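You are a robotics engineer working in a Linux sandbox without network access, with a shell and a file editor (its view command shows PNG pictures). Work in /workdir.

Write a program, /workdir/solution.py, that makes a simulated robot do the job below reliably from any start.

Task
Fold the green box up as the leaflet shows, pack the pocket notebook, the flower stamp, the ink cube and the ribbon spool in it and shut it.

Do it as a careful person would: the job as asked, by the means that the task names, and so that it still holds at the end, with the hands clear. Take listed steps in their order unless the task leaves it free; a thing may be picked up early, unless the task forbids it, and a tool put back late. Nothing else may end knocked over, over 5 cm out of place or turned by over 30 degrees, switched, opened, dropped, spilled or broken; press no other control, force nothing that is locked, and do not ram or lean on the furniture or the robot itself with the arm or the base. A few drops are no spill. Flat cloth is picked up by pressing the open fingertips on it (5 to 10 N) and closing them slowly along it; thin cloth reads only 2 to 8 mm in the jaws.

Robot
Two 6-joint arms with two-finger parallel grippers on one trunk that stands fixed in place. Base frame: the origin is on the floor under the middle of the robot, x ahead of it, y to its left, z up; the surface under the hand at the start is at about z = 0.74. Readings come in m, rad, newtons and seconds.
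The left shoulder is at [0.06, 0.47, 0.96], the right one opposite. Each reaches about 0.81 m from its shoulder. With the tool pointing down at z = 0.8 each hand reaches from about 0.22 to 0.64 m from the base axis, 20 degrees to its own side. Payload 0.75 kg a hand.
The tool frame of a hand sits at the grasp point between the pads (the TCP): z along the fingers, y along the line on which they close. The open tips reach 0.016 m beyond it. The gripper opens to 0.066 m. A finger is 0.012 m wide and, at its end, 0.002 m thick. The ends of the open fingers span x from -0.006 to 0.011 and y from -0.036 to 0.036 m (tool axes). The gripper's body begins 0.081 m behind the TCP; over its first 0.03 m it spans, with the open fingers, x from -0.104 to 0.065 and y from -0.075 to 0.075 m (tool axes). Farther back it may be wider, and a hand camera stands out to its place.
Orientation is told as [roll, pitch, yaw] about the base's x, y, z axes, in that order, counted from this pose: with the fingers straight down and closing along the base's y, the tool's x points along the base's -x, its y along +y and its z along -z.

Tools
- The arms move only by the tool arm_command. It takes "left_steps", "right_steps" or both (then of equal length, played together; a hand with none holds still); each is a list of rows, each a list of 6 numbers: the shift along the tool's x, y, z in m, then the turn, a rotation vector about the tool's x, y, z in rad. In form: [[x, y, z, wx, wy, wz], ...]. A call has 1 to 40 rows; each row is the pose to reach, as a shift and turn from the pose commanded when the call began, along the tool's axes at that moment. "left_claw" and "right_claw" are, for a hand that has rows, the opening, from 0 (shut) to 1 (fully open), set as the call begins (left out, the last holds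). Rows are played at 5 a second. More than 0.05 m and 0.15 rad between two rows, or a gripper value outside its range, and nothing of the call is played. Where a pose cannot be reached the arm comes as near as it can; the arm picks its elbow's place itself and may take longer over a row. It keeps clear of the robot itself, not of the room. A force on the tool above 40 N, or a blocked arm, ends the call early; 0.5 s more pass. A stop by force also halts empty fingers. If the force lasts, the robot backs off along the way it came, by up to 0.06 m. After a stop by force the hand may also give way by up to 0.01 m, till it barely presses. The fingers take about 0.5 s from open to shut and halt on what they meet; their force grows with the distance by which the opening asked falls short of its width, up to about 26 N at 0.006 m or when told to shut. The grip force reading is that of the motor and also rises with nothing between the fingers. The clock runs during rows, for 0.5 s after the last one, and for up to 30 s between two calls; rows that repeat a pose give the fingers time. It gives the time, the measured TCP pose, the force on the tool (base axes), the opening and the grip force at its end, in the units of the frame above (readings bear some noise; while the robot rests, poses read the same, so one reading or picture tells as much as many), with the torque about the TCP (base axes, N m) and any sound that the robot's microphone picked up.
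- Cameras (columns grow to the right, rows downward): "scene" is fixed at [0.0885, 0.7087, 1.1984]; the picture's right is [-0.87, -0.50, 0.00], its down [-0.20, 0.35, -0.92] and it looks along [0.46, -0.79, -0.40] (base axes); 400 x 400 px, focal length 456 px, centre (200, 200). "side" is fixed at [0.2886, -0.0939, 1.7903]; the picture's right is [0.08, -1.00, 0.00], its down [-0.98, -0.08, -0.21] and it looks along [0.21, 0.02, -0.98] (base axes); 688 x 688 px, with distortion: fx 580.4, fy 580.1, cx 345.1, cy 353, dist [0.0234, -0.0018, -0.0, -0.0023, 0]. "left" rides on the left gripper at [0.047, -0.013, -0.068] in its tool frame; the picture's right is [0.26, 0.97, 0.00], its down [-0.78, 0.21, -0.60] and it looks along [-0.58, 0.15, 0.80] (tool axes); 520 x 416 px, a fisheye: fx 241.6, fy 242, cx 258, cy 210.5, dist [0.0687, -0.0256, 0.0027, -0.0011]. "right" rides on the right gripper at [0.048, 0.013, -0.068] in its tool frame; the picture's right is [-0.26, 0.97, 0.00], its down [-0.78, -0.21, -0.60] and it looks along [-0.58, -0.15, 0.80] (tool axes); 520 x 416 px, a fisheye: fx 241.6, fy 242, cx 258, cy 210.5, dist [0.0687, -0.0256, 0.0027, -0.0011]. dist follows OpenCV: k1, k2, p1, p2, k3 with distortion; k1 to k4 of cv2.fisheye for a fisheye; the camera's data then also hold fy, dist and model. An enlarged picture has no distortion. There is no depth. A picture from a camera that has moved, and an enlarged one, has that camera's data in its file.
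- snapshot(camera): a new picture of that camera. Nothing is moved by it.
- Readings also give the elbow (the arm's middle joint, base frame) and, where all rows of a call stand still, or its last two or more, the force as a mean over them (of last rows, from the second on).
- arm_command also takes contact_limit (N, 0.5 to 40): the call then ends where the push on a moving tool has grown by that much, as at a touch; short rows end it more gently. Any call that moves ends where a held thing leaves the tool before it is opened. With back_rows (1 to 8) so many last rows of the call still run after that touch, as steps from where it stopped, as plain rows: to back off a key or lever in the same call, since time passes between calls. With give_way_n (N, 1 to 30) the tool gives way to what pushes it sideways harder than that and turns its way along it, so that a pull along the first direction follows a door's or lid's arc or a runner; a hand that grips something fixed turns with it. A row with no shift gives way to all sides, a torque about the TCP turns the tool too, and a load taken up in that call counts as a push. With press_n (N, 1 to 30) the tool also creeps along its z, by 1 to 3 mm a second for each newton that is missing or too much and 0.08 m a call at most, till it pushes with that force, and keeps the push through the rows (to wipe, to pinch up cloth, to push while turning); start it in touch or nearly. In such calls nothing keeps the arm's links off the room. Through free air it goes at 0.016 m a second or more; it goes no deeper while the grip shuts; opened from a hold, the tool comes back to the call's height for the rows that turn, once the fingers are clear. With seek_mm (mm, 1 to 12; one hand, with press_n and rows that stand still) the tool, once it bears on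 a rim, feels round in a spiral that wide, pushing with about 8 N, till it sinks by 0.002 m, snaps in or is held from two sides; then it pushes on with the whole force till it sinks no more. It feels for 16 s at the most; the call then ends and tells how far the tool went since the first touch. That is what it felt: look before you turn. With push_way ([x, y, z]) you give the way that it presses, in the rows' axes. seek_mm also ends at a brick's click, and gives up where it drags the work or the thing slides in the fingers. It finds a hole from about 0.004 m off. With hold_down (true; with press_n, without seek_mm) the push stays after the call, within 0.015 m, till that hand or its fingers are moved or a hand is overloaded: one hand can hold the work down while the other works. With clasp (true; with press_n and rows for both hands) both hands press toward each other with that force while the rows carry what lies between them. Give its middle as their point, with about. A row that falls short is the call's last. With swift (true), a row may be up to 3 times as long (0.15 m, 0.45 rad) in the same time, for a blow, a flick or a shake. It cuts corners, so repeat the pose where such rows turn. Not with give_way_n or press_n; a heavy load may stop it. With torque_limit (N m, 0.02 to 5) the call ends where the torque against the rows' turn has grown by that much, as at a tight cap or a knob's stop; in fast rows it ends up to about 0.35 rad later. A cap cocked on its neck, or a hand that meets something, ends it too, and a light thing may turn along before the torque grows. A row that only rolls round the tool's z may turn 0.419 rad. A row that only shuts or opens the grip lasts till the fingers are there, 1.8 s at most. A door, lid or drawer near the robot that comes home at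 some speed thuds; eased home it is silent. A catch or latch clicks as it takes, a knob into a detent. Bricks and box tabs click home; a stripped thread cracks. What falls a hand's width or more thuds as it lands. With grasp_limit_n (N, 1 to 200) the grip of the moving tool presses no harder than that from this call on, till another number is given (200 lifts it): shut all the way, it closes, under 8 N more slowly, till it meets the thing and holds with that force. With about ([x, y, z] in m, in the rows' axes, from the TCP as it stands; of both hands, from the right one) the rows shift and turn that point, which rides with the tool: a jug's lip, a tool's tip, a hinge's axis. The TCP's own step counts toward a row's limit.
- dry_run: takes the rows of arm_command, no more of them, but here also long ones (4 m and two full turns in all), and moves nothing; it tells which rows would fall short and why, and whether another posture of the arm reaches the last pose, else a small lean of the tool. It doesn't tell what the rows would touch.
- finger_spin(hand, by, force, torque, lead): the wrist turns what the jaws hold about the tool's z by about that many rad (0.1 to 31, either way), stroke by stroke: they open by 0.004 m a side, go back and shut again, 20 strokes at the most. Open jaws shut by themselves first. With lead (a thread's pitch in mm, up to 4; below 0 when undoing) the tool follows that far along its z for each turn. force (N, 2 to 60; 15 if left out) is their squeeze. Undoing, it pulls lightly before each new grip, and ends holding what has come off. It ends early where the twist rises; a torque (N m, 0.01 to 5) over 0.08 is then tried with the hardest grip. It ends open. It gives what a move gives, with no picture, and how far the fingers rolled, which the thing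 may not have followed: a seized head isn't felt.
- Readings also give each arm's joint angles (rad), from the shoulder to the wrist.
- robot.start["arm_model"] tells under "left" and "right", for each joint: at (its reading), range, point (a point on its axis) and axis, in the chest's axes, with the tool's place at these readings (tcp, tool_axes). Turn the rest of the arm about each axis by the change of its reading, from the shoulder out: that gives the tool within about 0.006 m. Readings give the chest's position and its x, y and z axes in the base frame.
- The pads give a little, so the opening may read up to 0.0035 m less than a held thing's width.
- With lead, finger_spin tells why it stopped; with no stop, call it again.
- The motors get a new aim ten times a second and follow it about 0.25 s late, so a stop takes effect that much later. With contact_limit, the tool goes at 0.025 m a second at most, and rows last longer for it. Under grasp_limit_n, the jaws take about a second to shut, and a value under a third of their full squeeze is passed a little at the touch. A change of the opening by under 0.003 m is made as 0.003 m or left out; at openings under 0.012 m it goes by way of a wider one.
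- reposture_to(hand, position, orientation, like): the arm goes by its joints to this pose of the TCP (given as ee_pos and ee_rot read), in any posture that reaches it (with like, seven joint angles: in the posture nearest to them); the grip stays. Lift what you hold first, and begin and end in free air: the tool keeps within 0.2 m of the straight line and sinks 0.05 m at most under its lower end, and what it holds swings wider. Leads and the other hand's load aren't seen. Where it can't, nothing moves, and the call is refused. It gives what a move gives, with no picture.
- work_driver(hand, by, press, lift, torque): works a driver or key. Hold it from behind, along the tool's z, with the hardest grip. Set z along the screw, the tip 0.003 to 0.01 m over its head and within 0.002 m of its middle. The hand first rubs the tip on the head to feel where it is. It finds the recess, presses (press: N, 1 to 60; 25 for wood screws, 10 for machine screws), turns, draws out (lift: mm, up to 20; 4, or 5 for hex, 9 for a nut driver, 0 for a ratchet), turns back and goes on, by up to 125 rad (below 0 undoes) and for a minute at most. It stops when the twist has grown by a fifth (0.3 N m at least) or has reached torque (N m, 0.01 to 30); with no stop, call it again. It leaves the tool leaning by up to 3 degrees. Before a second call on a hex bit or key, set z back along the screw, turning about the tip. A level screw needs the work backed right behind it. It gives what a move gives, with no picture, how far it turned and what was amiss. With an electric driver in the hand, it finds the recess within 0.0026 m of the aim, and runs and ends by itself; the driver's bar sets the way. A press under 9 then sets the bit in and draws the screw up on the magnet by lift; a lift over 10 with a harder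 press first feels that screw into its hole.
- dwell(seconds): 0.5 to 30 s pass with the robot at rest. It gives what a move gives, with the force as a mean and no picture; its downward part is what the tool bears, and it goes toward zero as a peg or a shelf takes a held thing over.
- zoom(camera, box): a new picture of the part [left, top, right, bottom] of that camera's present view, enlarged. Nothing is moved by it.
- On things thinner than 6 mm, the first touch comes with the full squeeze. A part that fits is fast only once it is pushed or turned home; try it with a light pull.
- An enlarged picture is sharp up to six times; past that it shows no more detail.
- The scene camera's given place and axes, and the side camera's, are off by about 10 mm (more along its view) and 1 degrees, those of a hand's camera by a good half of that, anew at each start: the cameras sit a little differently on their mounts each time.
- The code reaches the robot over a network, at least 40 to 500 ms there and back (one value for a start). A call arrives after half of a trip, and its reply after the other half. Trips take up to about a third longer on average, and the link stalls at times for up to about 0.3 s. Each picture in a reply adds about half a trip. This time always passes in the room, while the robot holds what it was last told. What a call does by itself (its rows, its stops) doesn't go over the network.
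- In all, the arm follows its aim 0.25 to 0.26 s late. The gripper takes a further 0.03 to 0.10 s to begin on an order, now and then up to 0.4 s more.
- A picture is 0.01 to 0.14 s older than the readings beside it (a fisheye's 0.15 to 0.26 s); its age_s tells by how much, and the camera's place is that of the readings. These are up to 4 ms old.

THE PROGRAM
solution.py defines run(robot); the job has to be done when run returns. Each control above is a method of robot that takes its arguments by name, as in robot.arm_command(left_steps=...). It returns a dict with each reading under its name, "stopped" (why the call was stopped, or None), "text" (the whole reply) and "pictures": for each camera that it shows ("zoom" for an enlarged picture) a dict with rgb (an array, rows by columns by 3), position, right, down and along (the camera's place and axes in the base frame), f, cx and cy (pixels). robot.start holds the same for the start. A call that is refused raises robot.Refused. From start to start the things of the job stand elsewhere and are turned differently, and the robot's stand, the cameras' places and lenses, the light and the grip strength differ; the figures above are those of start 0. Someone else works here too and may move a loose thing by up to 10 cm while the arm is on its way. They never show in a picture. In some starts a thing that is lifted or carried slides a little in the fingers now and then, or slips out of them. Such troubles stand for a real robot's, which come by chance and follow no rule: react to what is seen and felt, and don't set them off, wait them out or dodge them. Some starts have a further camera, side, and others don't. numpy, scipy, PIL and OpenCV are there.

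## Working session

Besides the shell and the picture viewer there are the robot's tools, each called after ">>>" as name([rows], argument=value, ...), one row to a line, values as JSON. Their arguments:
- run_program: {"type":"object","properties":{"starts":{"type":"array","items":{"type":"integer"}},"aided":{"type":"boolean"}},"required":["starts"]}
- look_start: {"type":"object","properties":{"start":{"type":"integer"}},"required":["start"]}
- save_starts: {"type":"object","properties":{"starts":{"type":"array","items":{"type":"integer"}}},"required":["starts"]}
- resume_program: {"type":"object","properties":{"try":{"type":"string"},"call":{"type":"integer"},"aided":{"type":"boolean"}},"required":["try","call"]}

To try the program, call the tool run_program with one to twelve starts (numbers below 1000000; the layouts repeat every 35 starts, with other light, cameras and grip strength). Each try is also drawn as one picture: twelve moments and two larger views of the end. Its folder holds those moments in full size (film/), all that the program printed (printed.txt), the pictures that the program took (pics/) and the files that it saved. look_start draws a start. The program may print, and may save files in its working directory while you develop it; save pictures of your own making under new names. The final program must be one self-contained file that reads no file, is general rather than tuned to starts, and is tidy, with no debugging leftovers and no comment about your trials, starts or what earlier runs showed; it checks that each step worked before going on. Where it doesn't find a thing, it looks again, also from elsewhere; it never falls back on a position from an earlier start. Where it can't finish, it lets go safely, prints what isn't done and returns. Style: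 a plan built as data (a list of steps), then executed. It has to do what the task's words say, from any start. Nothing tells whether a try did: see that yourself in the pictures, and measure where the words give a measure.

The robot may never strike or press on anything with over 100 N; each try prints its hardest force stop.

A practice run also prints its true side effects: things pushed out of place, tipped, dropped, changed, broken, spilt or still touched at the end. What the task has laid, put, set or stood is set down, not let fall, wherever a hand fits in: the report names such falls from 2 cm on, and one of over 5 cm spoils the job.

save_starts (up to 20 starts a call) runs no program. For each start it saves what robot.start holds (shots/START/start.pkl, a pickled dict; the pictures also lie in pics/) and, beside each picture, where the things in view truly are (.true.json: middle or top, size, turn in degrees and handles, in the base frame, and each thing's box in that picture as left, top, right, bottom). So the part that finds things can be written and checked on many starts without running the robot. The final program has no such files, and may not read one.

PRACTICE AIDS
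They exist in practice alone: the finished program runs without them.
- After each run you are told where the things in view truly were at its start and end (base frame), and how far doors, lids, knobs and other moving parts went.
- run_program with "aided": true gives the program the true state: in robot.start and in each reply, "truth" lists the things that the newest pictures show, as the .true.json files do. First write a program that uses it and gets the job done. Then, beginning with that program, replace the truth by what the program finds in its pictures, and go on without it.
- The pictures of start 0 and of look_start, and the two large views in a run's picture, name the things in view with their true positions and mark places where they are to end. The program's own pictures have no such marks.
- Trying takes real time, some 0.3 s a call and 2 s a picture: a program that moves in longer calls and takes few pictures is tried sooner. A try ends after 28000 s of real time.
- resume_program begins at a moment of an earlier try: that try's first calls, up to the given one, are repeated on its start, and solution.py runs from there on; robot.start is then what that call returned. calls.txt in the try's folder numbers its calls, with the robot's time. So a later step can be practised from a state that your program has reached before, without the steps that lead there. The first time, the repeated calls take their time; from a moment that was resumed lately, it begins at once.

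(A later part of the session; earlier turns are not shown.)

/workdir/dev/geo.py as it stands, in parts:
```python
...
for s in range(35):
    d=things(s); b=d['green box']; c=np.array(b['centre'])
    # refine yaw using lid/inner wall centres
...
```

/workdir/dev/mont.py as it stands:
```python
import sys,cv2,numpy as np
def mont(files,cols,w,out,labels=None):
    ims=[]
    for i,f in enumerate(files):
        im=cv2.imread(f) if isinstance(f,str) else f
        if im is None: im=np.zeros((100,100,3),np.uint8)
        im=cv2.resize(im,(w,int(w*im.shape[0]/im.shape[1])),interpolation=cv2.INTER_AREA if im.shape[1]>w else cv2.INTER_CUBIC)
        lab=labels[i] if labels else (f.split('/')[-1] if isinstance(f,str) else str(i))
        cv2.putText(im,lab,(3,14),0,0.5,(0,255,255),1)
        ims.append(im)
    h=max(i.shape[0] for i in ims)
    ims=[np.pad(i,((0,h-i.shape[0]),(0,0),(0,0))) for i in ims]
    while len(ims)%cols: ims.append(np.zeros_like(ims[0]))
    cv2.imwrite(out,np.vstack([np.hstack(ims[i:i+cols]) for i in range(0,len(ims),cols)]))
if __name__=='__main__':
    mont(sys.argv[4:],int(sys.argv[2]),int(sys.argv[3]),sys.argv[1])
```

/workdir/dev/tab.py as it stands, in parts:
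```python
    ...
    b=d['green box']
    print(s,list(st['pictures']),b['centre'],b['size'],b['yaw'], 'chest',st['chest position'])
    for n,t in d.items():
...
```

```bash
cd /workdir; cat > dev/rect.py <<'E'
import cv2,json,numpy as np
def load(p):
    c=json.load(open(p+'.json')); c={k:(np.array(v) if isinstance(v,list) else v) for k,v in c.items()}; c['rgb']=cv2.imread(p+'.png')[:,:,::-1]; return c
def proj(c,P):
    d=P-c['position']; z=d@c['along']; return np.stack([c['cx']+c['f']*(d@c['right'])/z,c['cy']+c['f']*(d@c['down'])/z],-1)
if __name__=='__main__':
    S=3.5
    ys=np.arange(0.335,-0.2,-0.001/S); xs=np.arange(0.15,-0.15,-0.001/S)
    Y,X=np.meshgrid(ys,xs)
    a=np.radians(-0.75); 
    P=np.stack([0.487+np.cos(a)*X-np.sin(a)*Y,-0.109+np.sin(a)*X+np.cos(a)*Y,0*X+0.7425],-1)
    out=np.zeros(X.shape+(3,),np.uint8)
    for n in ('009','010'):
        c=load(f'runs/003_start0/pics/{n}_zoom'); uv=proj(c,P).astype(np.float32)
        im=cv2.remap(np.ascontiguousarray(c['rgb']),uv[...,0]-.5,uv[...,1]-.5,cv2.INTER_LINEAR)
        ok=(uv>2).all(-1)&(uv<686).all(-1); out[ok]=im[ok]
    o=out.astype(float); g=(o[...,1]-o[...,0])/(o.sum(-1)+1)
    m=(g>0.06).astype(np.uint8)
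    cs,_=cv2.findContours(m,cv2.RETR_LIST,cv2.CHAIN_APPROX_NONE)
    for c in cs:
        if len(c)>100:
            p=cv2.approxPolyDP(c,2.0,True)[:,0]
            print([(round(xs[v]*1000,1).item(),round(ys[u]*1000,1).item()) for u,v in p]);print()
    cv2.imwrite('dev/m.png',out[:,:,::-1])
E
python3 dev/rect.py
```

```text
[(-28.0, -64.4), (-28.0, -67.9), (-28.9, -68.7), (-64.0, -68.7), (-65.1, -67.9), (-65.1, -64.4), (-63.4, -63.3), (-28.9, -63.6)]

[(66.9, -65.9), (66.9, -68.1), (65.7, -69.3), (38.6, -69.3), (30.0, -68.4), (30.0, -65.0), (31.7, -63.9), (65.7, -64.1)]

[(68.9, 328.1), (-61.7, 328.7), (-73.1, 292.1), (-74.0, 291.0), (-78.0, 291.0), (-79.7, 289.6), (-80.0, 283.6), (-117.4, 268.4), (-118.0, 186.4), (-111.7, 173.6), (-102.6, 159.0), (-94.0, 149.9), (-87.7, 145.9), (-81.1, 144.1), (-80.3, 141.3), (-80.6, 138.7), (-83.4, 138.1), (-84.0, 137.0), (-84.0, 92.1), (-85.7, 87.9), (-86.9, 87.6), (-88.0, 88.7), (-88.0, 141.0), (-118.3, 141.3), (-119.4, 140.4), (-128.9, 121.9), (-129.1, 88.4), (-130.9, 87.9), (-131.4, 50.7), (-131.7, -69.3), (-130.0, -70.1), (-130.3, -107.6), (-120.0, -128.4), (-89.7, -128.4), (-88.9, -112.1), (-88.9, -70.4), (-87.7, -69.6), (-86.3, -70.4), (-85.4, -73.9), (-86.9, -78.4), (-87.1, -119.0), (-86.6, -120.1), (-83.4, -120.1), (-82.6, -121.0), (-80.0, -170.1), (-79.1, -170.7), (-64.6, -170.7), (-62.3, -173.6), (-32.0, -173.9), (-28.3, -170.7), (30.3, -171.3), (32.6, -174.1), (62.9, -174.4), (65.4, -171.6), (80.6, -171.3), (84.0, -121.6), (88.3, -120.4), (88.9, -81.9), (87.1, -74.4), (88.3, -70.7), (90.0, -70.7), (90.9, -72.7), (90.0, -124.7), (90.9, -129.3), (121.7, -129.6), (131.7, -110.4), (132.0, -71.6), (134.0, -70.1), (135.1, 85.3), (133.1, 87.3), (133.4, 120.4), (123.4, 140.1), (92.9, 140.1), (92.0, 139.3), (91.7, 87.6), (89.4, 87.0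), (88.0, 90.4), (88.3, 137.0), (84.6, 138.1), (84.6, 141.9), (85.7, 143.6), (91.7, 144.7), (99.7, 149.9), (107.4, 158.1), (116.0, 171.3), (123.1, 185.6), (123.7, 267.3), (86.0, 283.0), (85.7, 289.0), (84.6, 290.1), (80.9, 290.1), (79.7, 291.3)]
```

View /workdir/dev/m.png

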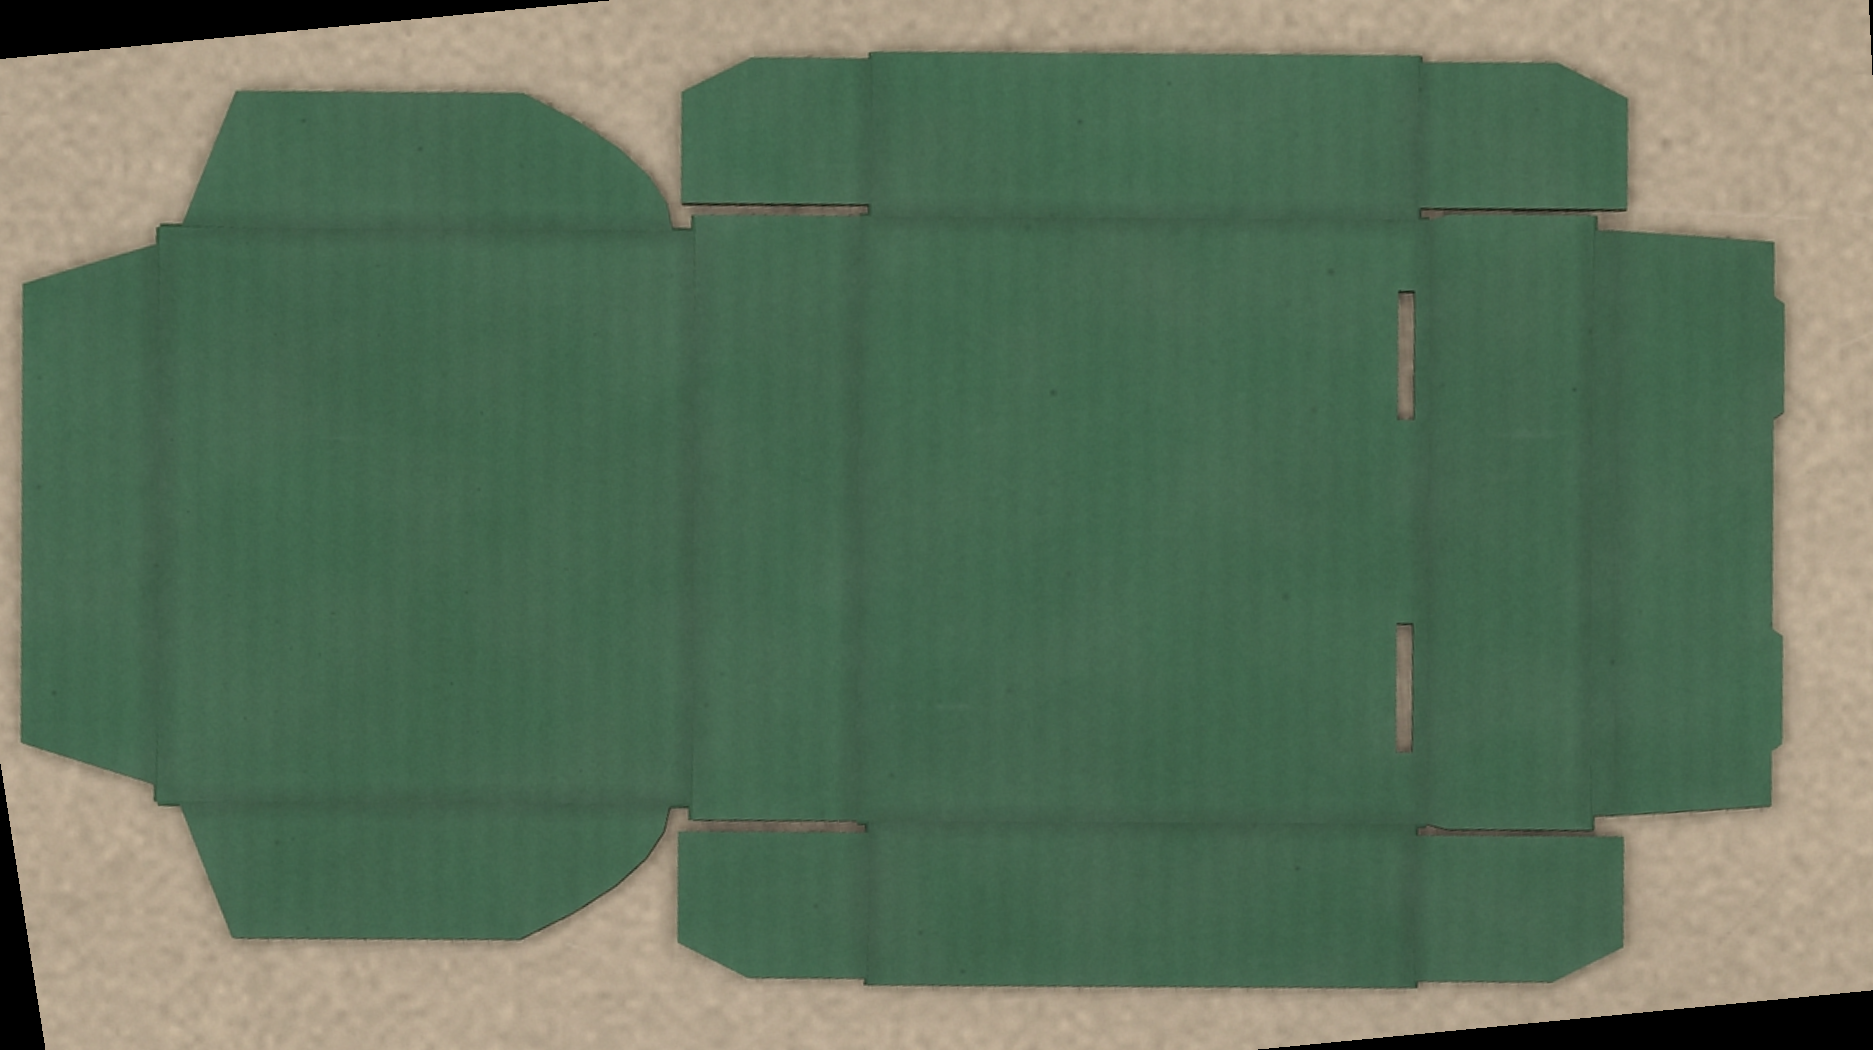

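```bash
cd /workdir; cat > dev/lib.py <<'E'
import numpy as np, cv2, pickle, time
from scipy.spatial.transform import Rotation as Rot
np.set_printoptions(precision=4,suppress=True,linewidth=200)
HANDS=('left','right')
DOWN=np.diag([-1.,1,-1])
def unit(v): v=np.array(v,float); return v/np.linalg.norm(v)
def rv(v): return Rot.from_rotvec(v).as_matrix()
def log(R): return Rot.from_matrix(R).as_rotvec()
def pose(p,R):
    T=np.eye(4); T[:3,:3]=R; T[:3,3]=p; return T
def inv(T): return pose(-T[:3,:3].T@T[:3,3],T[:3,:3].T)
def frame(z,y):
    z=unit(z); x=unit(np.cross(y,z)); return np.stack([x,np.cross(z,x),z],1)
def read_pose(r,h): return pose(r[h+'_ee_pos'],Rot.from_euler('xyz',r[h+'_ee_rot']).as_matrix()@DOWN)
def blend(A,B,t): return pose(A[:3,3]+t*(B[:3,3]-A[:3,3]),A[:3,:3]@rv(t*log(A[:3,:3].T@B[:3,:3])))
def shifted(T,d): T=T.copy(); T[:3,3]+=d; return T
SH={'left':np.array([.06,.47,.96]),'right':np.array([.06,-.47,.96])}
class Bot:
    def __init__(s,robot,cmd=None):
        s.r=robot; s.last=robot.start; s.cmd=cmd or {h:read_pose(robot.start,h) for h in HANDS}; s.n=0; s.truth={}
        s.note(robot.start)
    def note(s,r):
        for t in (r.get('truth') or []): s.truth[t['name']]=t
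    def call(s,name,**k):
        r=getattr(s.r,name)(**k); s.n+=1
        if 'left_ee_pos' in r: s.last=r
        s.note(r); return r
    def at(s,h): return read_pose(s.last,h)
    def move(s,left=None,right=None,step=0.03,turn=0.12,hold=0,**k):
        goals={h:(g if isinstance(g,list) else [g]) for h,g in (('left',left),('right',right)) if g is not None}
        rows={h:[] for h in goals}; prev={h:s.cmd[h] for h in goals}
        for i in range(max(map(len,goals.values()))):
            nx={h:g[min(i,len(g)-1)] for h,g in goals.items()}
            n=max(1,*[int(np.ceil(max(np.linalg.norm(nx[h][:3,3]-prev[h][:3,3])/step,np.linalg.norm(log(prev[h][:3,:3].T@nx[h][:3,:3]))/turn))) for h in goals])
            for h in goals: rows[h]+=[blend(prev[h],nx[h],(j+1)/n) for j in range(n)]
            prev=nx
        for h in goals: rows[h]+=[rows[h][-1]]*hold
        N=len(next(iter(rows.values())))
        for a in range(0,N,40):
            kw=dict(k)
            for h in goals:
                I=inv(s.cmd[h]); kw[h+'_steps']=[[*map(float,(I@T)[:3,3]),*map(float,log((I@T)[:3,:3]))] for T in rows[h][a:a+40]]
            r=s.call('arm_command',**kw)
            if r['stopped']:
                print('STOPPED',r['stopped'])
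                for h in goals: s.cmd[h]=s.at(h)
                return r
            for h in goals: s.cmd[h]=rows[h][a:a+40][-1]
        return r
    def repose(s,h,T,**k):
        r=s.call('reposture_to',hand=h,position=T[:3,3].tolist(),orientation=Rot.from_matrix(T[:3,:3]@DOWN).as_euler('xyz').tolist(),**k); s.cmd[h]=T; return r
    def show(s,tag=''):
        for h in HANDS:
            A=s.at(h); print(f'[{s.n}] {tag} {h} at',A[:3,3],'err mm',np.round((A[:3,3]-s.cmd[h][:3,3])*1e3,1),'deg',np.round(np.degrees(log(A[:3,:3]@s.cmd[h][:3,:3].T)),1),'F',s.last[h+'_force'],'w',s.last[h+'_width'],'q',s.last[h+'_joint angles'])
    def snap(s,c): return s.call('snapshot',camera=c)['pictures'][c]
    def zoom_at(s,cam,name,P,size):
        d=np.array(P)-cam['position']; z=d@cam['along']; u=cam['cx']+cam['f']*(d@cam['right'])/z; v=cam['cy']+cam['f']*(d@cam['down'])/z
        w=cam['f']*size/z/2; W=cam['rgb'].shape[1]; H=cam['rgb'].shape[0]; w=min(w,W/2,H/2)
        u=np.clip(u,w,W-w); v=np.clip(v,w,H-w)
        return s.call('zoom',camera=name,box=[int(u-w),int(v-w),int(u+w),int(v+w)])['pictures']['zoom']
    def angles(s): return {k.replace('green box ',''):t['now'] for k,t in s.truth.items() if 'now' in t}
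E
cat > solution.py <<'E'
import sys,os
print(os.getcwd(), os.listdir('.'), os.path.exists('/workdir/dev/lib.py'))
sys.path.insert(0,'/workdir/dev')
from lib import *
def run(robot):
    print(type(robot.start['truth']))
    b=Bot(robot); cam=robot.start['pictures']['scene']
    P=cam['position']+0.42*cam['along']+0.03*cam['down']
    for y,claw in ((-cam['right'],1),(-cam['right'],0),(-cam['along'],0)):
        T=pose(P,frame(cam['down'],y))
        r=b.move(left=T,left_claw=claw,hold=3); b.show()
        b.zoom_at(cam,'scene',P-0.04*cam['down'],0.15)
        b.zoom_at(cam,'scene',P-0.08*cam['down'],0.3)
        b.zoom_at(cam,'scene',P+0.0*cam['down'],0.08)
        b.snap('left')
E
```

```text
(no output)
```

>>> run_program(starts=[0], aided=true)

```text
start 0: the program ran to its end; ended at 11 s after 15 calls; force stops 0; side effects: none; picture: runs/004_start0/film.png
truly, at the start (base frame, m): green box middle [0.487, -0.109, 0.741], turned -1.0 degrees; pocket notebook middle [0.627, 0.297, 0.748], turned -35.0 degrees; green box inside top [0.487, -0.107, 0.743], turned -1.0 degrees; flower stamp middle [0.43, 0.277, 0.75], turned 10.0 degrees; ink cube middle [0.37, -0.438, 0.75], turned -88.0 degrees; ribbon spool middle [0.558, -0.429, 0.749], turned -169.0 degrees; green box left front ear middle [0.376, -0.215, 0.741], turned to -0.0 degrees (shut 90.0, open 0.0); green box left side middle [0.377, -0.108, 0.741], turned to 0.0 degrees (shut 90.0, open 0.0); green box front wall middle [0.486, -0.214, 0.741], turned to -0.0 degrees (shut 90.0, open 0.0); green box wall top middle [0.486, -0.241, 0.741], turned to -0.0 degrees (shut 90.0, open 0.0); green box inner wall middle [0.485, -0.268, 0.741], turned to 0.0 degrees (shut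 90.0, open 0.0); green box left lid wing middle [0.39, 0.101, 0.741], turned to 0.0 degrees (shut 90.0, open 0.0); green box left back ear middle [0.379, -0.003, 0.741], turned to 0.0 degrees (shut 90.0, open 0.0); green box back wall middle [0.489, -0.004, 0.741], turned to -0.0 degrees (shut 90.0, open 0.0); green box right front ear middle [0.596, -0.218, 0.741], turned to -0.0 degrees (shut 90.0, open 0.0); green box lid middle [0.49, 0.096, 0.741], turned to 0.0 degrees (shut 90.0, open 0.0)
truly, at the end (base frame, m): green box middle [0.487, -0.109, 0.741], turned -1.0 degrees; pocket notebook middle [0.627, 0.297, 0.748], turned -35.0 degrees; green box inside top [0.487, -0.107, 0.743], turned -1.0 degrees; flower stamp middle [0.43, 0.277, 0.75], turned 10.0 degrees; ink cube middle [0.37, -0.438, 0.75], turned -88.0 degrees; ribbon spool middle [0.558, -0.429, 0.749], turned -169.0 degrees; green box left front ear middle [0.376, -0.215, 0.741], turned to -0.0 degrees (shut 90.0, open 0.0); green box left side middle [0.377, -0.108, 0.741], turned to 0.0 degrees (shut 90.0, open 0.0); green box front wall middle [0.486, -0.214, 0.741], turned to -0.0 degrees (shut 90.0, open 0.0); green box wall top middle [0.486, -0.241, 0.741], turned to -0.0 degrees (shut 90.0, open 0.0); green box inner wall middle [0.485, -0.268, 0.741], turned to 0.0 degrees (shut 90.0, open 0.0); green box left back ear middle [0.379, -0.003, 0.741], turned to 0.0 degrees (shut 90.0, open 0.0); green box back wall middle [0.489, -0.004, 0.741], turned to -0.0 degrees (shut 90.0, open 0.0); green box right front ear middle [0.596, -0.218, 0.741], turned to -0.0 degrees (shut 90.0, open 0.0); green box right side middle [0.597, -0.111, 0.741], turned to 0.0 degrees (shut 90.0, open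 0.0); green box lid flap middle [0.491, 0.192, 0.741], turned to 0.0 degrees (shut 90.0, open 0.0)
truly, parts that move: green box left front ear turns from 90 (shut) to 0 (open) degrees: -0 at the start, -0 to -0 on the way, -0 at the end; green box left side turns from 90 (shut) to 0 (open) degrees: 0 at the start, 0 to 0 on the way, 0 at the end; green box front wall turns from 90 (shut) to 0 (open) degrees: -0 at the start, -0 to -0 on the way, -0 at the end; green box wall top turns from 90 (shut) to 0 (open) degrees: -0 at the start, -0 to -0 on the way, -0 at the end; green box inner wall turns from 90 (shut) to 0 (open) degrees: 0 at the start, 0 to 0 on the way, 0 at the end; green box left lid wing turns from 90 (shut) to 0 (open) degrees: 0 at the start, 0 to 0 on the way, 0 at the end; green box left back ear turns from 90 (shut) to 0 (open) degrees: 0 at the start, 0 to 0 on the way, 0 at the end; green box back wall turns from 90 (shut) to 0 (open) degrees: -0 at the start, -0 to -0 on the way, -0 at the end
/workdir/runs/004_start0 ['.link', 'solution.py', 'printed.txt', 'pics'] True
<class 'list'>
[1]  left at [0.275  0.384  1.0021] err mm [-0.4 -1.7 -1.2] deg [-0.4  0.4  0.2] F [7.0, -5.3, 1.8] w 0.066 q [0.541, -0.164, 0.0, 2.005, -0.185, 1.663, -0.489]
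[1]  right at [ 0.3678 -0.1977  1.032 ] err mm [0.2 0.  0.1] deg [ 0.  -0.1  0. ] F [-0.9, -1.2, -0.4] w 0.066 q [0.724, 0.187, 0.0, 1.422, 0.0, 1.548, 0.719]
[6]  left at [0.2748 0.3841 1.0019] err mm [-0.6 -1.6 -1.4] deg [-0.4  0.4  0.2] F [5.3, -3.7, 0.5] w 0.0 q [0.541, -0.164, 0.0, 2.007, -0.185, 1.663, -0.489]
[6]  right at [ 0.3678 -0.1977  1.032 ] err mm [0.2 0.  0.1] deg [0. 0. 0.] F [-0.8, -0.6, -1.1] w 0.066 q [0.724, 0.188, 0.0, 1.422, 0.0, 1.548, 0.719]
[11]  left at [0.2753 0.3851 1.0019] err mm [-0.1 -0.6 -1.4] deg [-0.7  0.4 -0.1] F [2.7, -1.0, -1.3] w 0.0 q [0.534, -0.168, 0.0, 2.009, -0.185, 1.66, 1.07]
[11]  right at [ 0.3678 -0.1978  1.032 ] err mm [ 0.2 -0.1  0.1] deg [-0.1 -0.   0. ] F [-0.6, -1.1, -1.2] w 0.066 q [0.724, 0.188, 0.0, 1.422, 0.0, 1.548, 0.719]
```

```bash
cd /workdir; python3 dev/mont.py dev/m.png 4 500 $(ls runs/004_start0/pics/*.png | grep -v 000_)
```

```text
(no output)
```

View /workdir/dev/m.png

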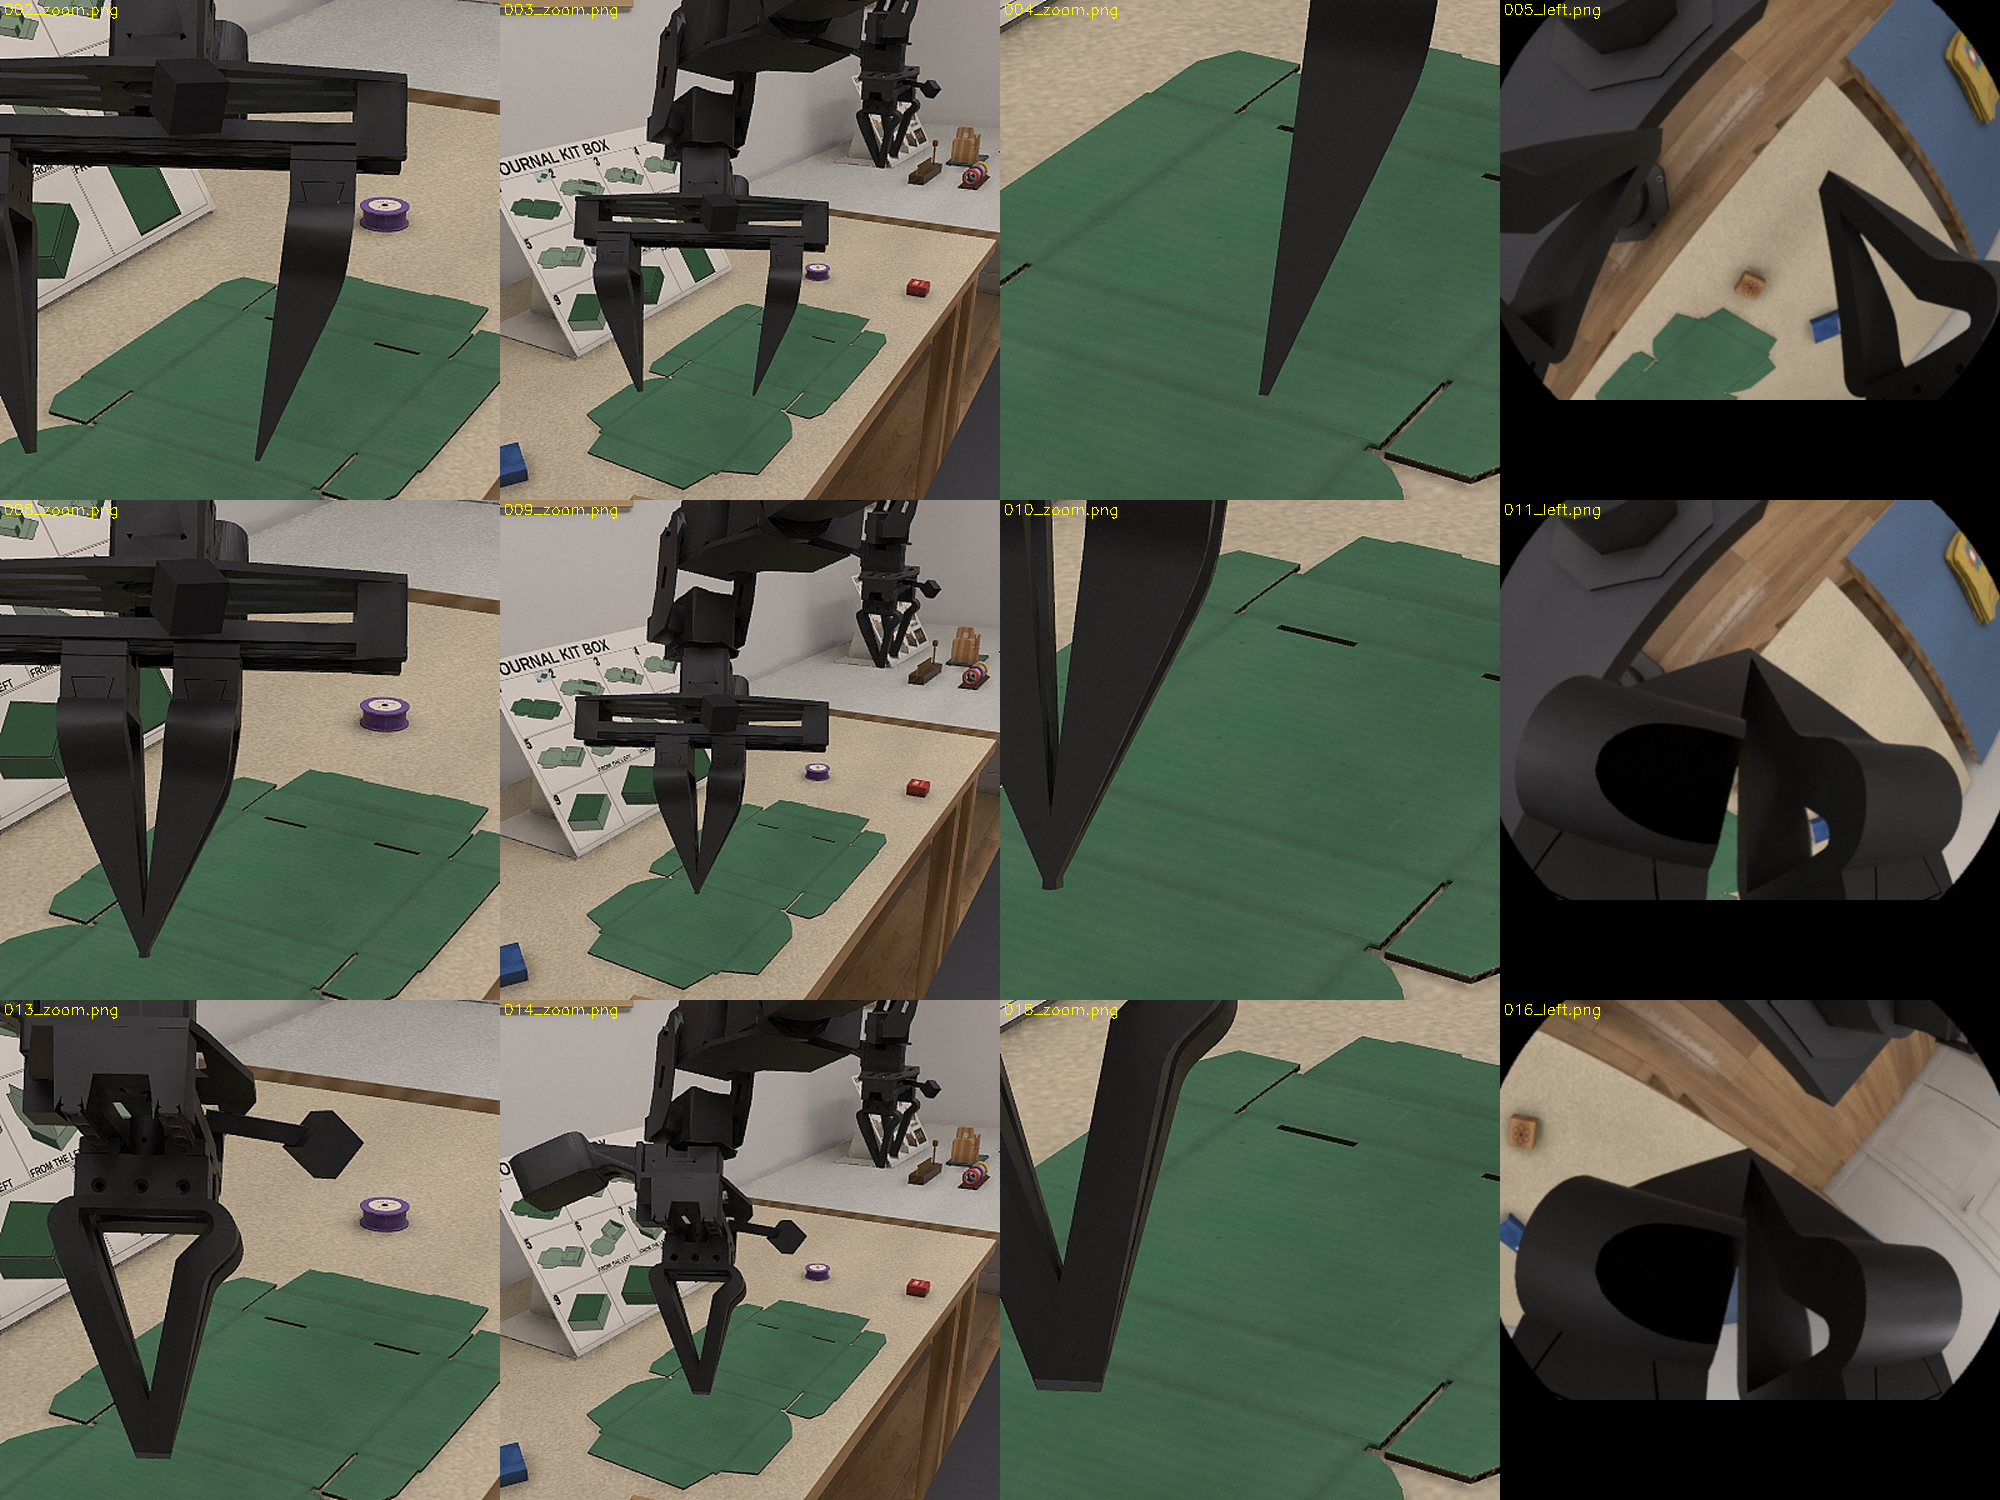

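```bash
cd /workdir; cat >> dev/lib.py <<'E'
SG={'left':-1.,'right':1.}
L1=np.hypot(.06,.3); A1=np.arctan2(.06,.3); L2=.3; L3=.1997
LO=np.array([-3.054,-1.815,0.035,-3.054,-1.8326,-3.054]); HI=np.array([3.054,1.2217,3.1067,3.054,2.199,3.054])
def Rz(a): c,s=np.cos(a),np.sin(a); return np.array([[c,-s,0],[s,c,0],[0,0,1.]])
def Ry(a): c,s=np.cos(a),np.sin(a); return np.array([[c,0,s],[0,1.,0],[-s,0,c]])
def Rx(a): c,s=np.cos(a),np.sin(a); return np.array([[1.,0,0],[0,c,-s],[0,s,c]])
def fk(h,q):
    g=SG[h]; Z=Rz(g*q[0]); F=Z@Ry(q[1]+q[2]); R=F@Rz(g*q[3])@Ry(q[4])@Rz(g*q[5])
    return pose(SH[h]+L1*(Z@Ry(q[1]+A1))[:,2]+L2*F[:,2]+L3*R[:,2],R)
def ik(h,T,margin=0.05):
    g=SG[h]; d=T[:3,3]-L3*T[:3,2]-SH[h]; r=np.hypot(d[0],d[1]); c=(d@d-L1**2-L2**2)/(2*L1*L2)
    if abs(c)>0.985: return None
    e=np.arccos(c); up=np.arctan2(r,d[2])-np.arctan2(L2*np.sin(e),L1+L2*c); psi=np.arctan2(d[1],d[0])
    M=(Rz(psi)@Ry(up+e)).T@T[:3,:3]
    q=np.array([g*psi,up-A1,e+A1,g*np.arctan2(M[1,2],M[0,2]),np.arccos(np.clip(M[2,2],-1,1)),g*np.arctan2(M[2,1],-M[2,0])])
    return q if (q>LO+margin).all() and (q<HI-margin).all() else None
def qread(r,h): return np.delete(np.array(r[h+'_joint angles']),2)
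def jpath(h,A,B,n=None):
    a,b=ik(h,A,0),ik(h,B,0); n=n or max(2,int(np.abs(a-b).max()/0.1)+1)
    return [fk(h,a+(b-a)*(i+1)/n) for i in range(n)]
E
cat > solution.py <<'E'
import sys
sys.path.insert(0,'/workdir/dev')
from lib import *
def run(robot):
    b=Bot(robot); rng=np.random.default_rng(1); data=[]
    c=np.array(b.truth['green box']['centre']); yaw=np.radians(b.truth['green box']['yaw']); mid=c+Rz(yaw)@[0,0.06,0]
    park={h:pose([0.27,-SG[h]*0.42,1.03],DOWN) for h in HANDS}
    b.move(left=park['left'],right=park['right'],step=0.045)
    data.append(('side',b.call('snapshot',camera='side')))
    data.append(('scene',b.call('snapshot',camera='scene')))
    for h in HANDS:
        n=0
        while n<22:
            p=mid+[rng.uniform(-.13,.06),-SG[h]*rng.uniform(-0.08,.22),0]; p[2]=rng.uniform(0.82,0.92)
            out=unit([*(p-SH[h])[:2],0]); side=np.cross([0,0,1],out)
            z=unit(np.array([0,0,-1])+out*rng.uniform(-.2,.9)+side*rng.uniform(-.6,.6))
            R=frame(z,side)@Rz(rng.uniform(-1.5,1.5)); T=pose(p,R); q=ik(h,T,0.1)
            if q is None or q[4]<0.5: continue
            along=R@[-.58,-SG[h]*.15,.8]; cp=p+R@[.047,0,-.068]
            if along@unit(mid-cp)<0.88: continue
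            body=np.array([p+R@[x,y,-0.085] for x in (-.104,.065) for y in (-.075,.075)])
            if body[:,2].min()<0.81 or body[:,0].min()<0.27 or body[:,0].max()>c[0]+0.16: continue
            path=jpath(h,b.cmd[h],T)
            if min(t[2,3] for t in path)<0.80: path=[shifted(t,[0,0,max(0,0.81-t[2,3])]) for t in path]
            b.move(**{h:path},hold=3,step=0.045,turn=0.14); r=b.call('snapshot',camera=h); data.append((h,r)); n+=1
            E=inv(fk(h,qread(b.last,h)))@b.at(h)
            print(h,qread(b.last,h),'fk diff',np.round(E[:3,3]*1e3,1),'track',np.round((b.at(h)[:3,3]-T[:3,3])*1e3,1),np.round(qread(b.last,h)-q,3),b.last[h+'_force'], list(r.keys()) if n==1 else '')
            data[-1]=(h,dict(b.last,pictures=r['pictures'],truth=r['truth']))
        b.move(**{h:jpath(h,b.cmd[h],park[h])},step=0.045)
    pickle.dump((dict(robot.start),data),open('cal.pkl','wb'))
E
```

```text
(no output)
```

>>> run_program(starts=[0], aided=true)

```text
start 0: the program ran to its end; ended at 189 s after 94 calls; force stops 0; side effects: none; picture: runs/005_start0/film.png
truly, at the start (base frame, m): green box middle [0.487, -0.109, 0.741], turned -1.0 degrees; pocket notebook middle [0.627, 0.297, 0.748], turned -35.0 degrees; green box inside top [0.487, -0.107, 0.743], turned -1.0 degrees; flower stamp middle [0.43, 0.277, 0.75], turned 10.0 degrees; ink cube middle [0.37, -0.438, 0.75], turned -88.0 degrees; ribbon spool middle [0.558, -0.429, 0.749], turned -169.0 degrees; green box left front ear middle [0.376, -0.215, 0.741], turned to -0.0 degrees (shut 90.0, open 0.0); green box left side middle [0.377, -0.108, 0.741], turned to 0.0 degrees (shut 90.0, open 0.0); green box front wall middle [0.486, -0.214, 0.741], turned to -0.0 degrees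 (shut 90.0, open 0.0); green box wall top middle [0.486, -0.241, 0.741], turned to -0.0 degrees (shut 90.0, open 0.0); green box inner wall middle [0.485, -0.268, 0.741], turned to 0.0 degrees (shut 90.0, open 0.0); green box left lid wing middle [0.39, 0.101, 0.741], turned to 0.0 degrees (shut 90.0, open 0.0); green box left back ear middle [0.379, -0.003, 0.741], turned to 0.0 degrees (shut 90.0, open 0.0); green box back wall middle [0.489, -0.004, 0.741], turned to -0.0 degrees (shut 90.0, open 0.0); green box right front ear middle [0.596, -0.218, 0.741], turned to -0.0 degrees (shut 90.0, open 0.0); green box lid middle [0.49, 0.096, 0.741], turned to 0.0 degrees (shut 90.0, open 0.0)
truly, at the end (base frame, m): green box middle [0.487, -0.109, 0.741], turned -1.0 degrees; pocket notebook middle [0.627, 0.297, 0.748], turned -35.0 degrees; green box inside top [0.487, -0.107, 0.743], turned -1.0 degrees; flower stamp middle [0.43, 0.277, 0.75], turned 10.0 degrees; ink cube middle [0.37, -0.438, 0.75], turned -88.0 degrees; ribbon spool middle [0.558, -0.429, 0.749], turned -169.0 degrees; green box left front ear middle [0.376, -0.215, 0.741], turned to -0.0 degrees (shut 90.0, open 0.0); green box inner wall middle [0.485, -0.268, 0.741], turned to 0.0 degrees (shut 90.0, open 0.0); green box wall top middle [0.486, -0.241, 0.741], turned to -0.0 degrees (shut 90.0, open 0.0); green box front wall middle [0.486, -0.214, 0.741], turned to -0.0 degrees (shut 90.0, open 0.0); green box lid flap middle [0.491, 0.192, 0.741], turned to 0.0 degrees (shut 90.0, open 0.0); green box left side middle [0.377, -0.108, 0.741], turned to 0.0 degrees (shut 90.0, open 0.0)
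truly, parts that move: green box left front ear turns from 90 (shut) to 0 (open) degrees: -0 at the start, -0 to -0 on the way, -0 at the end; green box left side turns from 90 (shut) to 0 (open) degrees: 0 at the start, 0 to 0 on the way, 0 at the end; green box front wall turns from 90 (shut) to 0 (open) degrees: -0 at the start, -0 to -0 on the way, -0 at the end; green box wall top turns from 90 (shut) to 0 (open) degrees: -0 at the start, -0 to -0 on the way, -0 at the end; green box inner wall turns from 90 (shut) to 0 (open) degrees: 0 at the start, 0 to 0 on the way, 0 at the end; green box left lid wing turns from 90 (shut) to 0 (open) degrees: 0 at the start, 0 to 0 on the way, 0 at the end; green box left back ear turns from 90 (shut) to 0 (open) degrees: 0 at the start, 0 to 0 on the way, 0 at the end; green box back wall turns from 90 (shut) to 0 (open) degrees: -0 at the start, -0 to -0 on the way, -0 at the end
k [-0.6  0.3  1. ] [ 0.002  0.001 -0.007 -0.004  0.007 -0.003] [-10.0, -6.2, 1.6] 
right [ 1.108  0.529  1.524 -0.602  0.724  1.583] fk diff [ 0.   0.4 -1. ] track [ -0.4   0.3 -10.5] [ 0.001  0.026 -0.009 -0.003  0.005  0.003] [4.4, 12.1, -2.2] 
right [ 0.309  0.483  1.798  0.888  0.681 -2.328] fk diff [-0.5  0.6  0.2] track [-0.8  1.6 -6.4] [ 0.002  0.017 -0.007  0.001  0.    -0.   ] [8.7, 2.2, -3.3] 
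right [ 0.572  0.92   0.585 -0.068  1.827 -0.648] fk diff [-0.   0.6 -0.2] track [0.3 1.2 1.2] [-0.001  0.01  -0.022  0.005  0.012 -0.008] [-16.9, -10.3, -2.7] 
right [ 0.328  0.501  1.721  0.789  0.625 -1.885] fk diff [-0.   0.4 -0.6] track [-0.8  1.5 -7.9] [ 0.003  0.023 -0.013 -0.008  0.008  0.009] [11.2, 3.0, -3.7] 
right [ 0.576  0.316  1.925 -0.031  0.609 -0.49 ] fk diff [ 0.4 -0.1 -0.1] track [ 1.6  1.1 -4.5] [-0.003  0.018 -0.012  0.014  0.002 -0.012] [8.1, 4.1, -3.5] 
right [ 0.504  0.663  1.443  0.569  1.103 -0.035] fk diff [-0.   0.1 -0.1] track [-0.9  0.5  1.8] [ 0.004 -0.004 -0.    -0.009  0.003  0.004] [-10.3, -5.5, 1.4] 
right [ 0.885  0.337  1.878 -0.597  0.681  0.093] fk diff [ 0.3 -0.3 -0.3] track [ 1.  -0.6 -5.6] [-0.002  0.017 -0.007  0.002  0.002 -0.003] [6.6, 8.6, -3.0] 
right [ 0.576  0.764  1.248  0.496  1.044 -1.016] fk diff [ 0.1  0.5 -0.1] track [-1.3 -0.4  0.7] [ 0.002 -0.006  0.008 -0.005 -0.006  0.004] [-9.6, -6.3, 1.3] 
right [ 0.585  0.44   1.813  0.595  0.646 -1.276] fk diff [-0.1 -0.1 -0.5] track [ 0.2 -0.1 -5.8] [-0.002  0.02  -0.012 -0.002  0.011  0.001] [9.8, 5.5, -3.5] 
right [ 0.583  0.59   1.396  0.297  0.895 -1.07 ] fk diff [0.3 0.6 0.4] track [-2.3  0.9  1.3] [ 0.003 -0.003 -0.001 -0.001  0.008 -0.001] [-9.8, -6.6, 0.1] 
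right [ 0.417  0.482  1.785  0.417  0.843 -1.445] fk diff [-0.2  1.   0. ] track [ 0.7  1.8 -5.6] [ 0.001  0.024 -0.019 -0.002  0.009  0.005] [9.5, 3.9, -3.9] 
right [ 0.4    0.482  1.695  0.508  1.065 -1.751] fk diff [-0.3  0.5 -0.5] track [-3.  -0.2 -7.4] [ 0.003  0.017  0.002 -0.002 -0.002 -0.005] [-1.7, 0.1, -4.6] 
right [ 0.508  0.831  0.972  0.552  1.335 -0.698] fk diff [ 0.1  0.6 -0.1] track [-0.6 -0.9  1.6] [-0.001 -0.004  0.001 -0.003  0.003 -0.003] [-14.4, -6.9, -0.4] 
right [ 0.749  0.764  1.089 -0.445  1.323 -1.103] fk diff [-0.2 -0.  -0.2] track [ -0.6   0.3 -10.8] [-0.     0.026 -0.012  0.004  0.006  0.005] [11.9, 11.6, -1.9] 
right [ 0.606  0.597  1.316 -0.023  1.395 -0.937] fk diff [ 0.3  0.5 -0.3] track [ 0.9  1.2 -8.4] [ 0.002  0.026 -0.013 -0.002 -0.    -0.007] [12.0, 8.1, -1.6]
```

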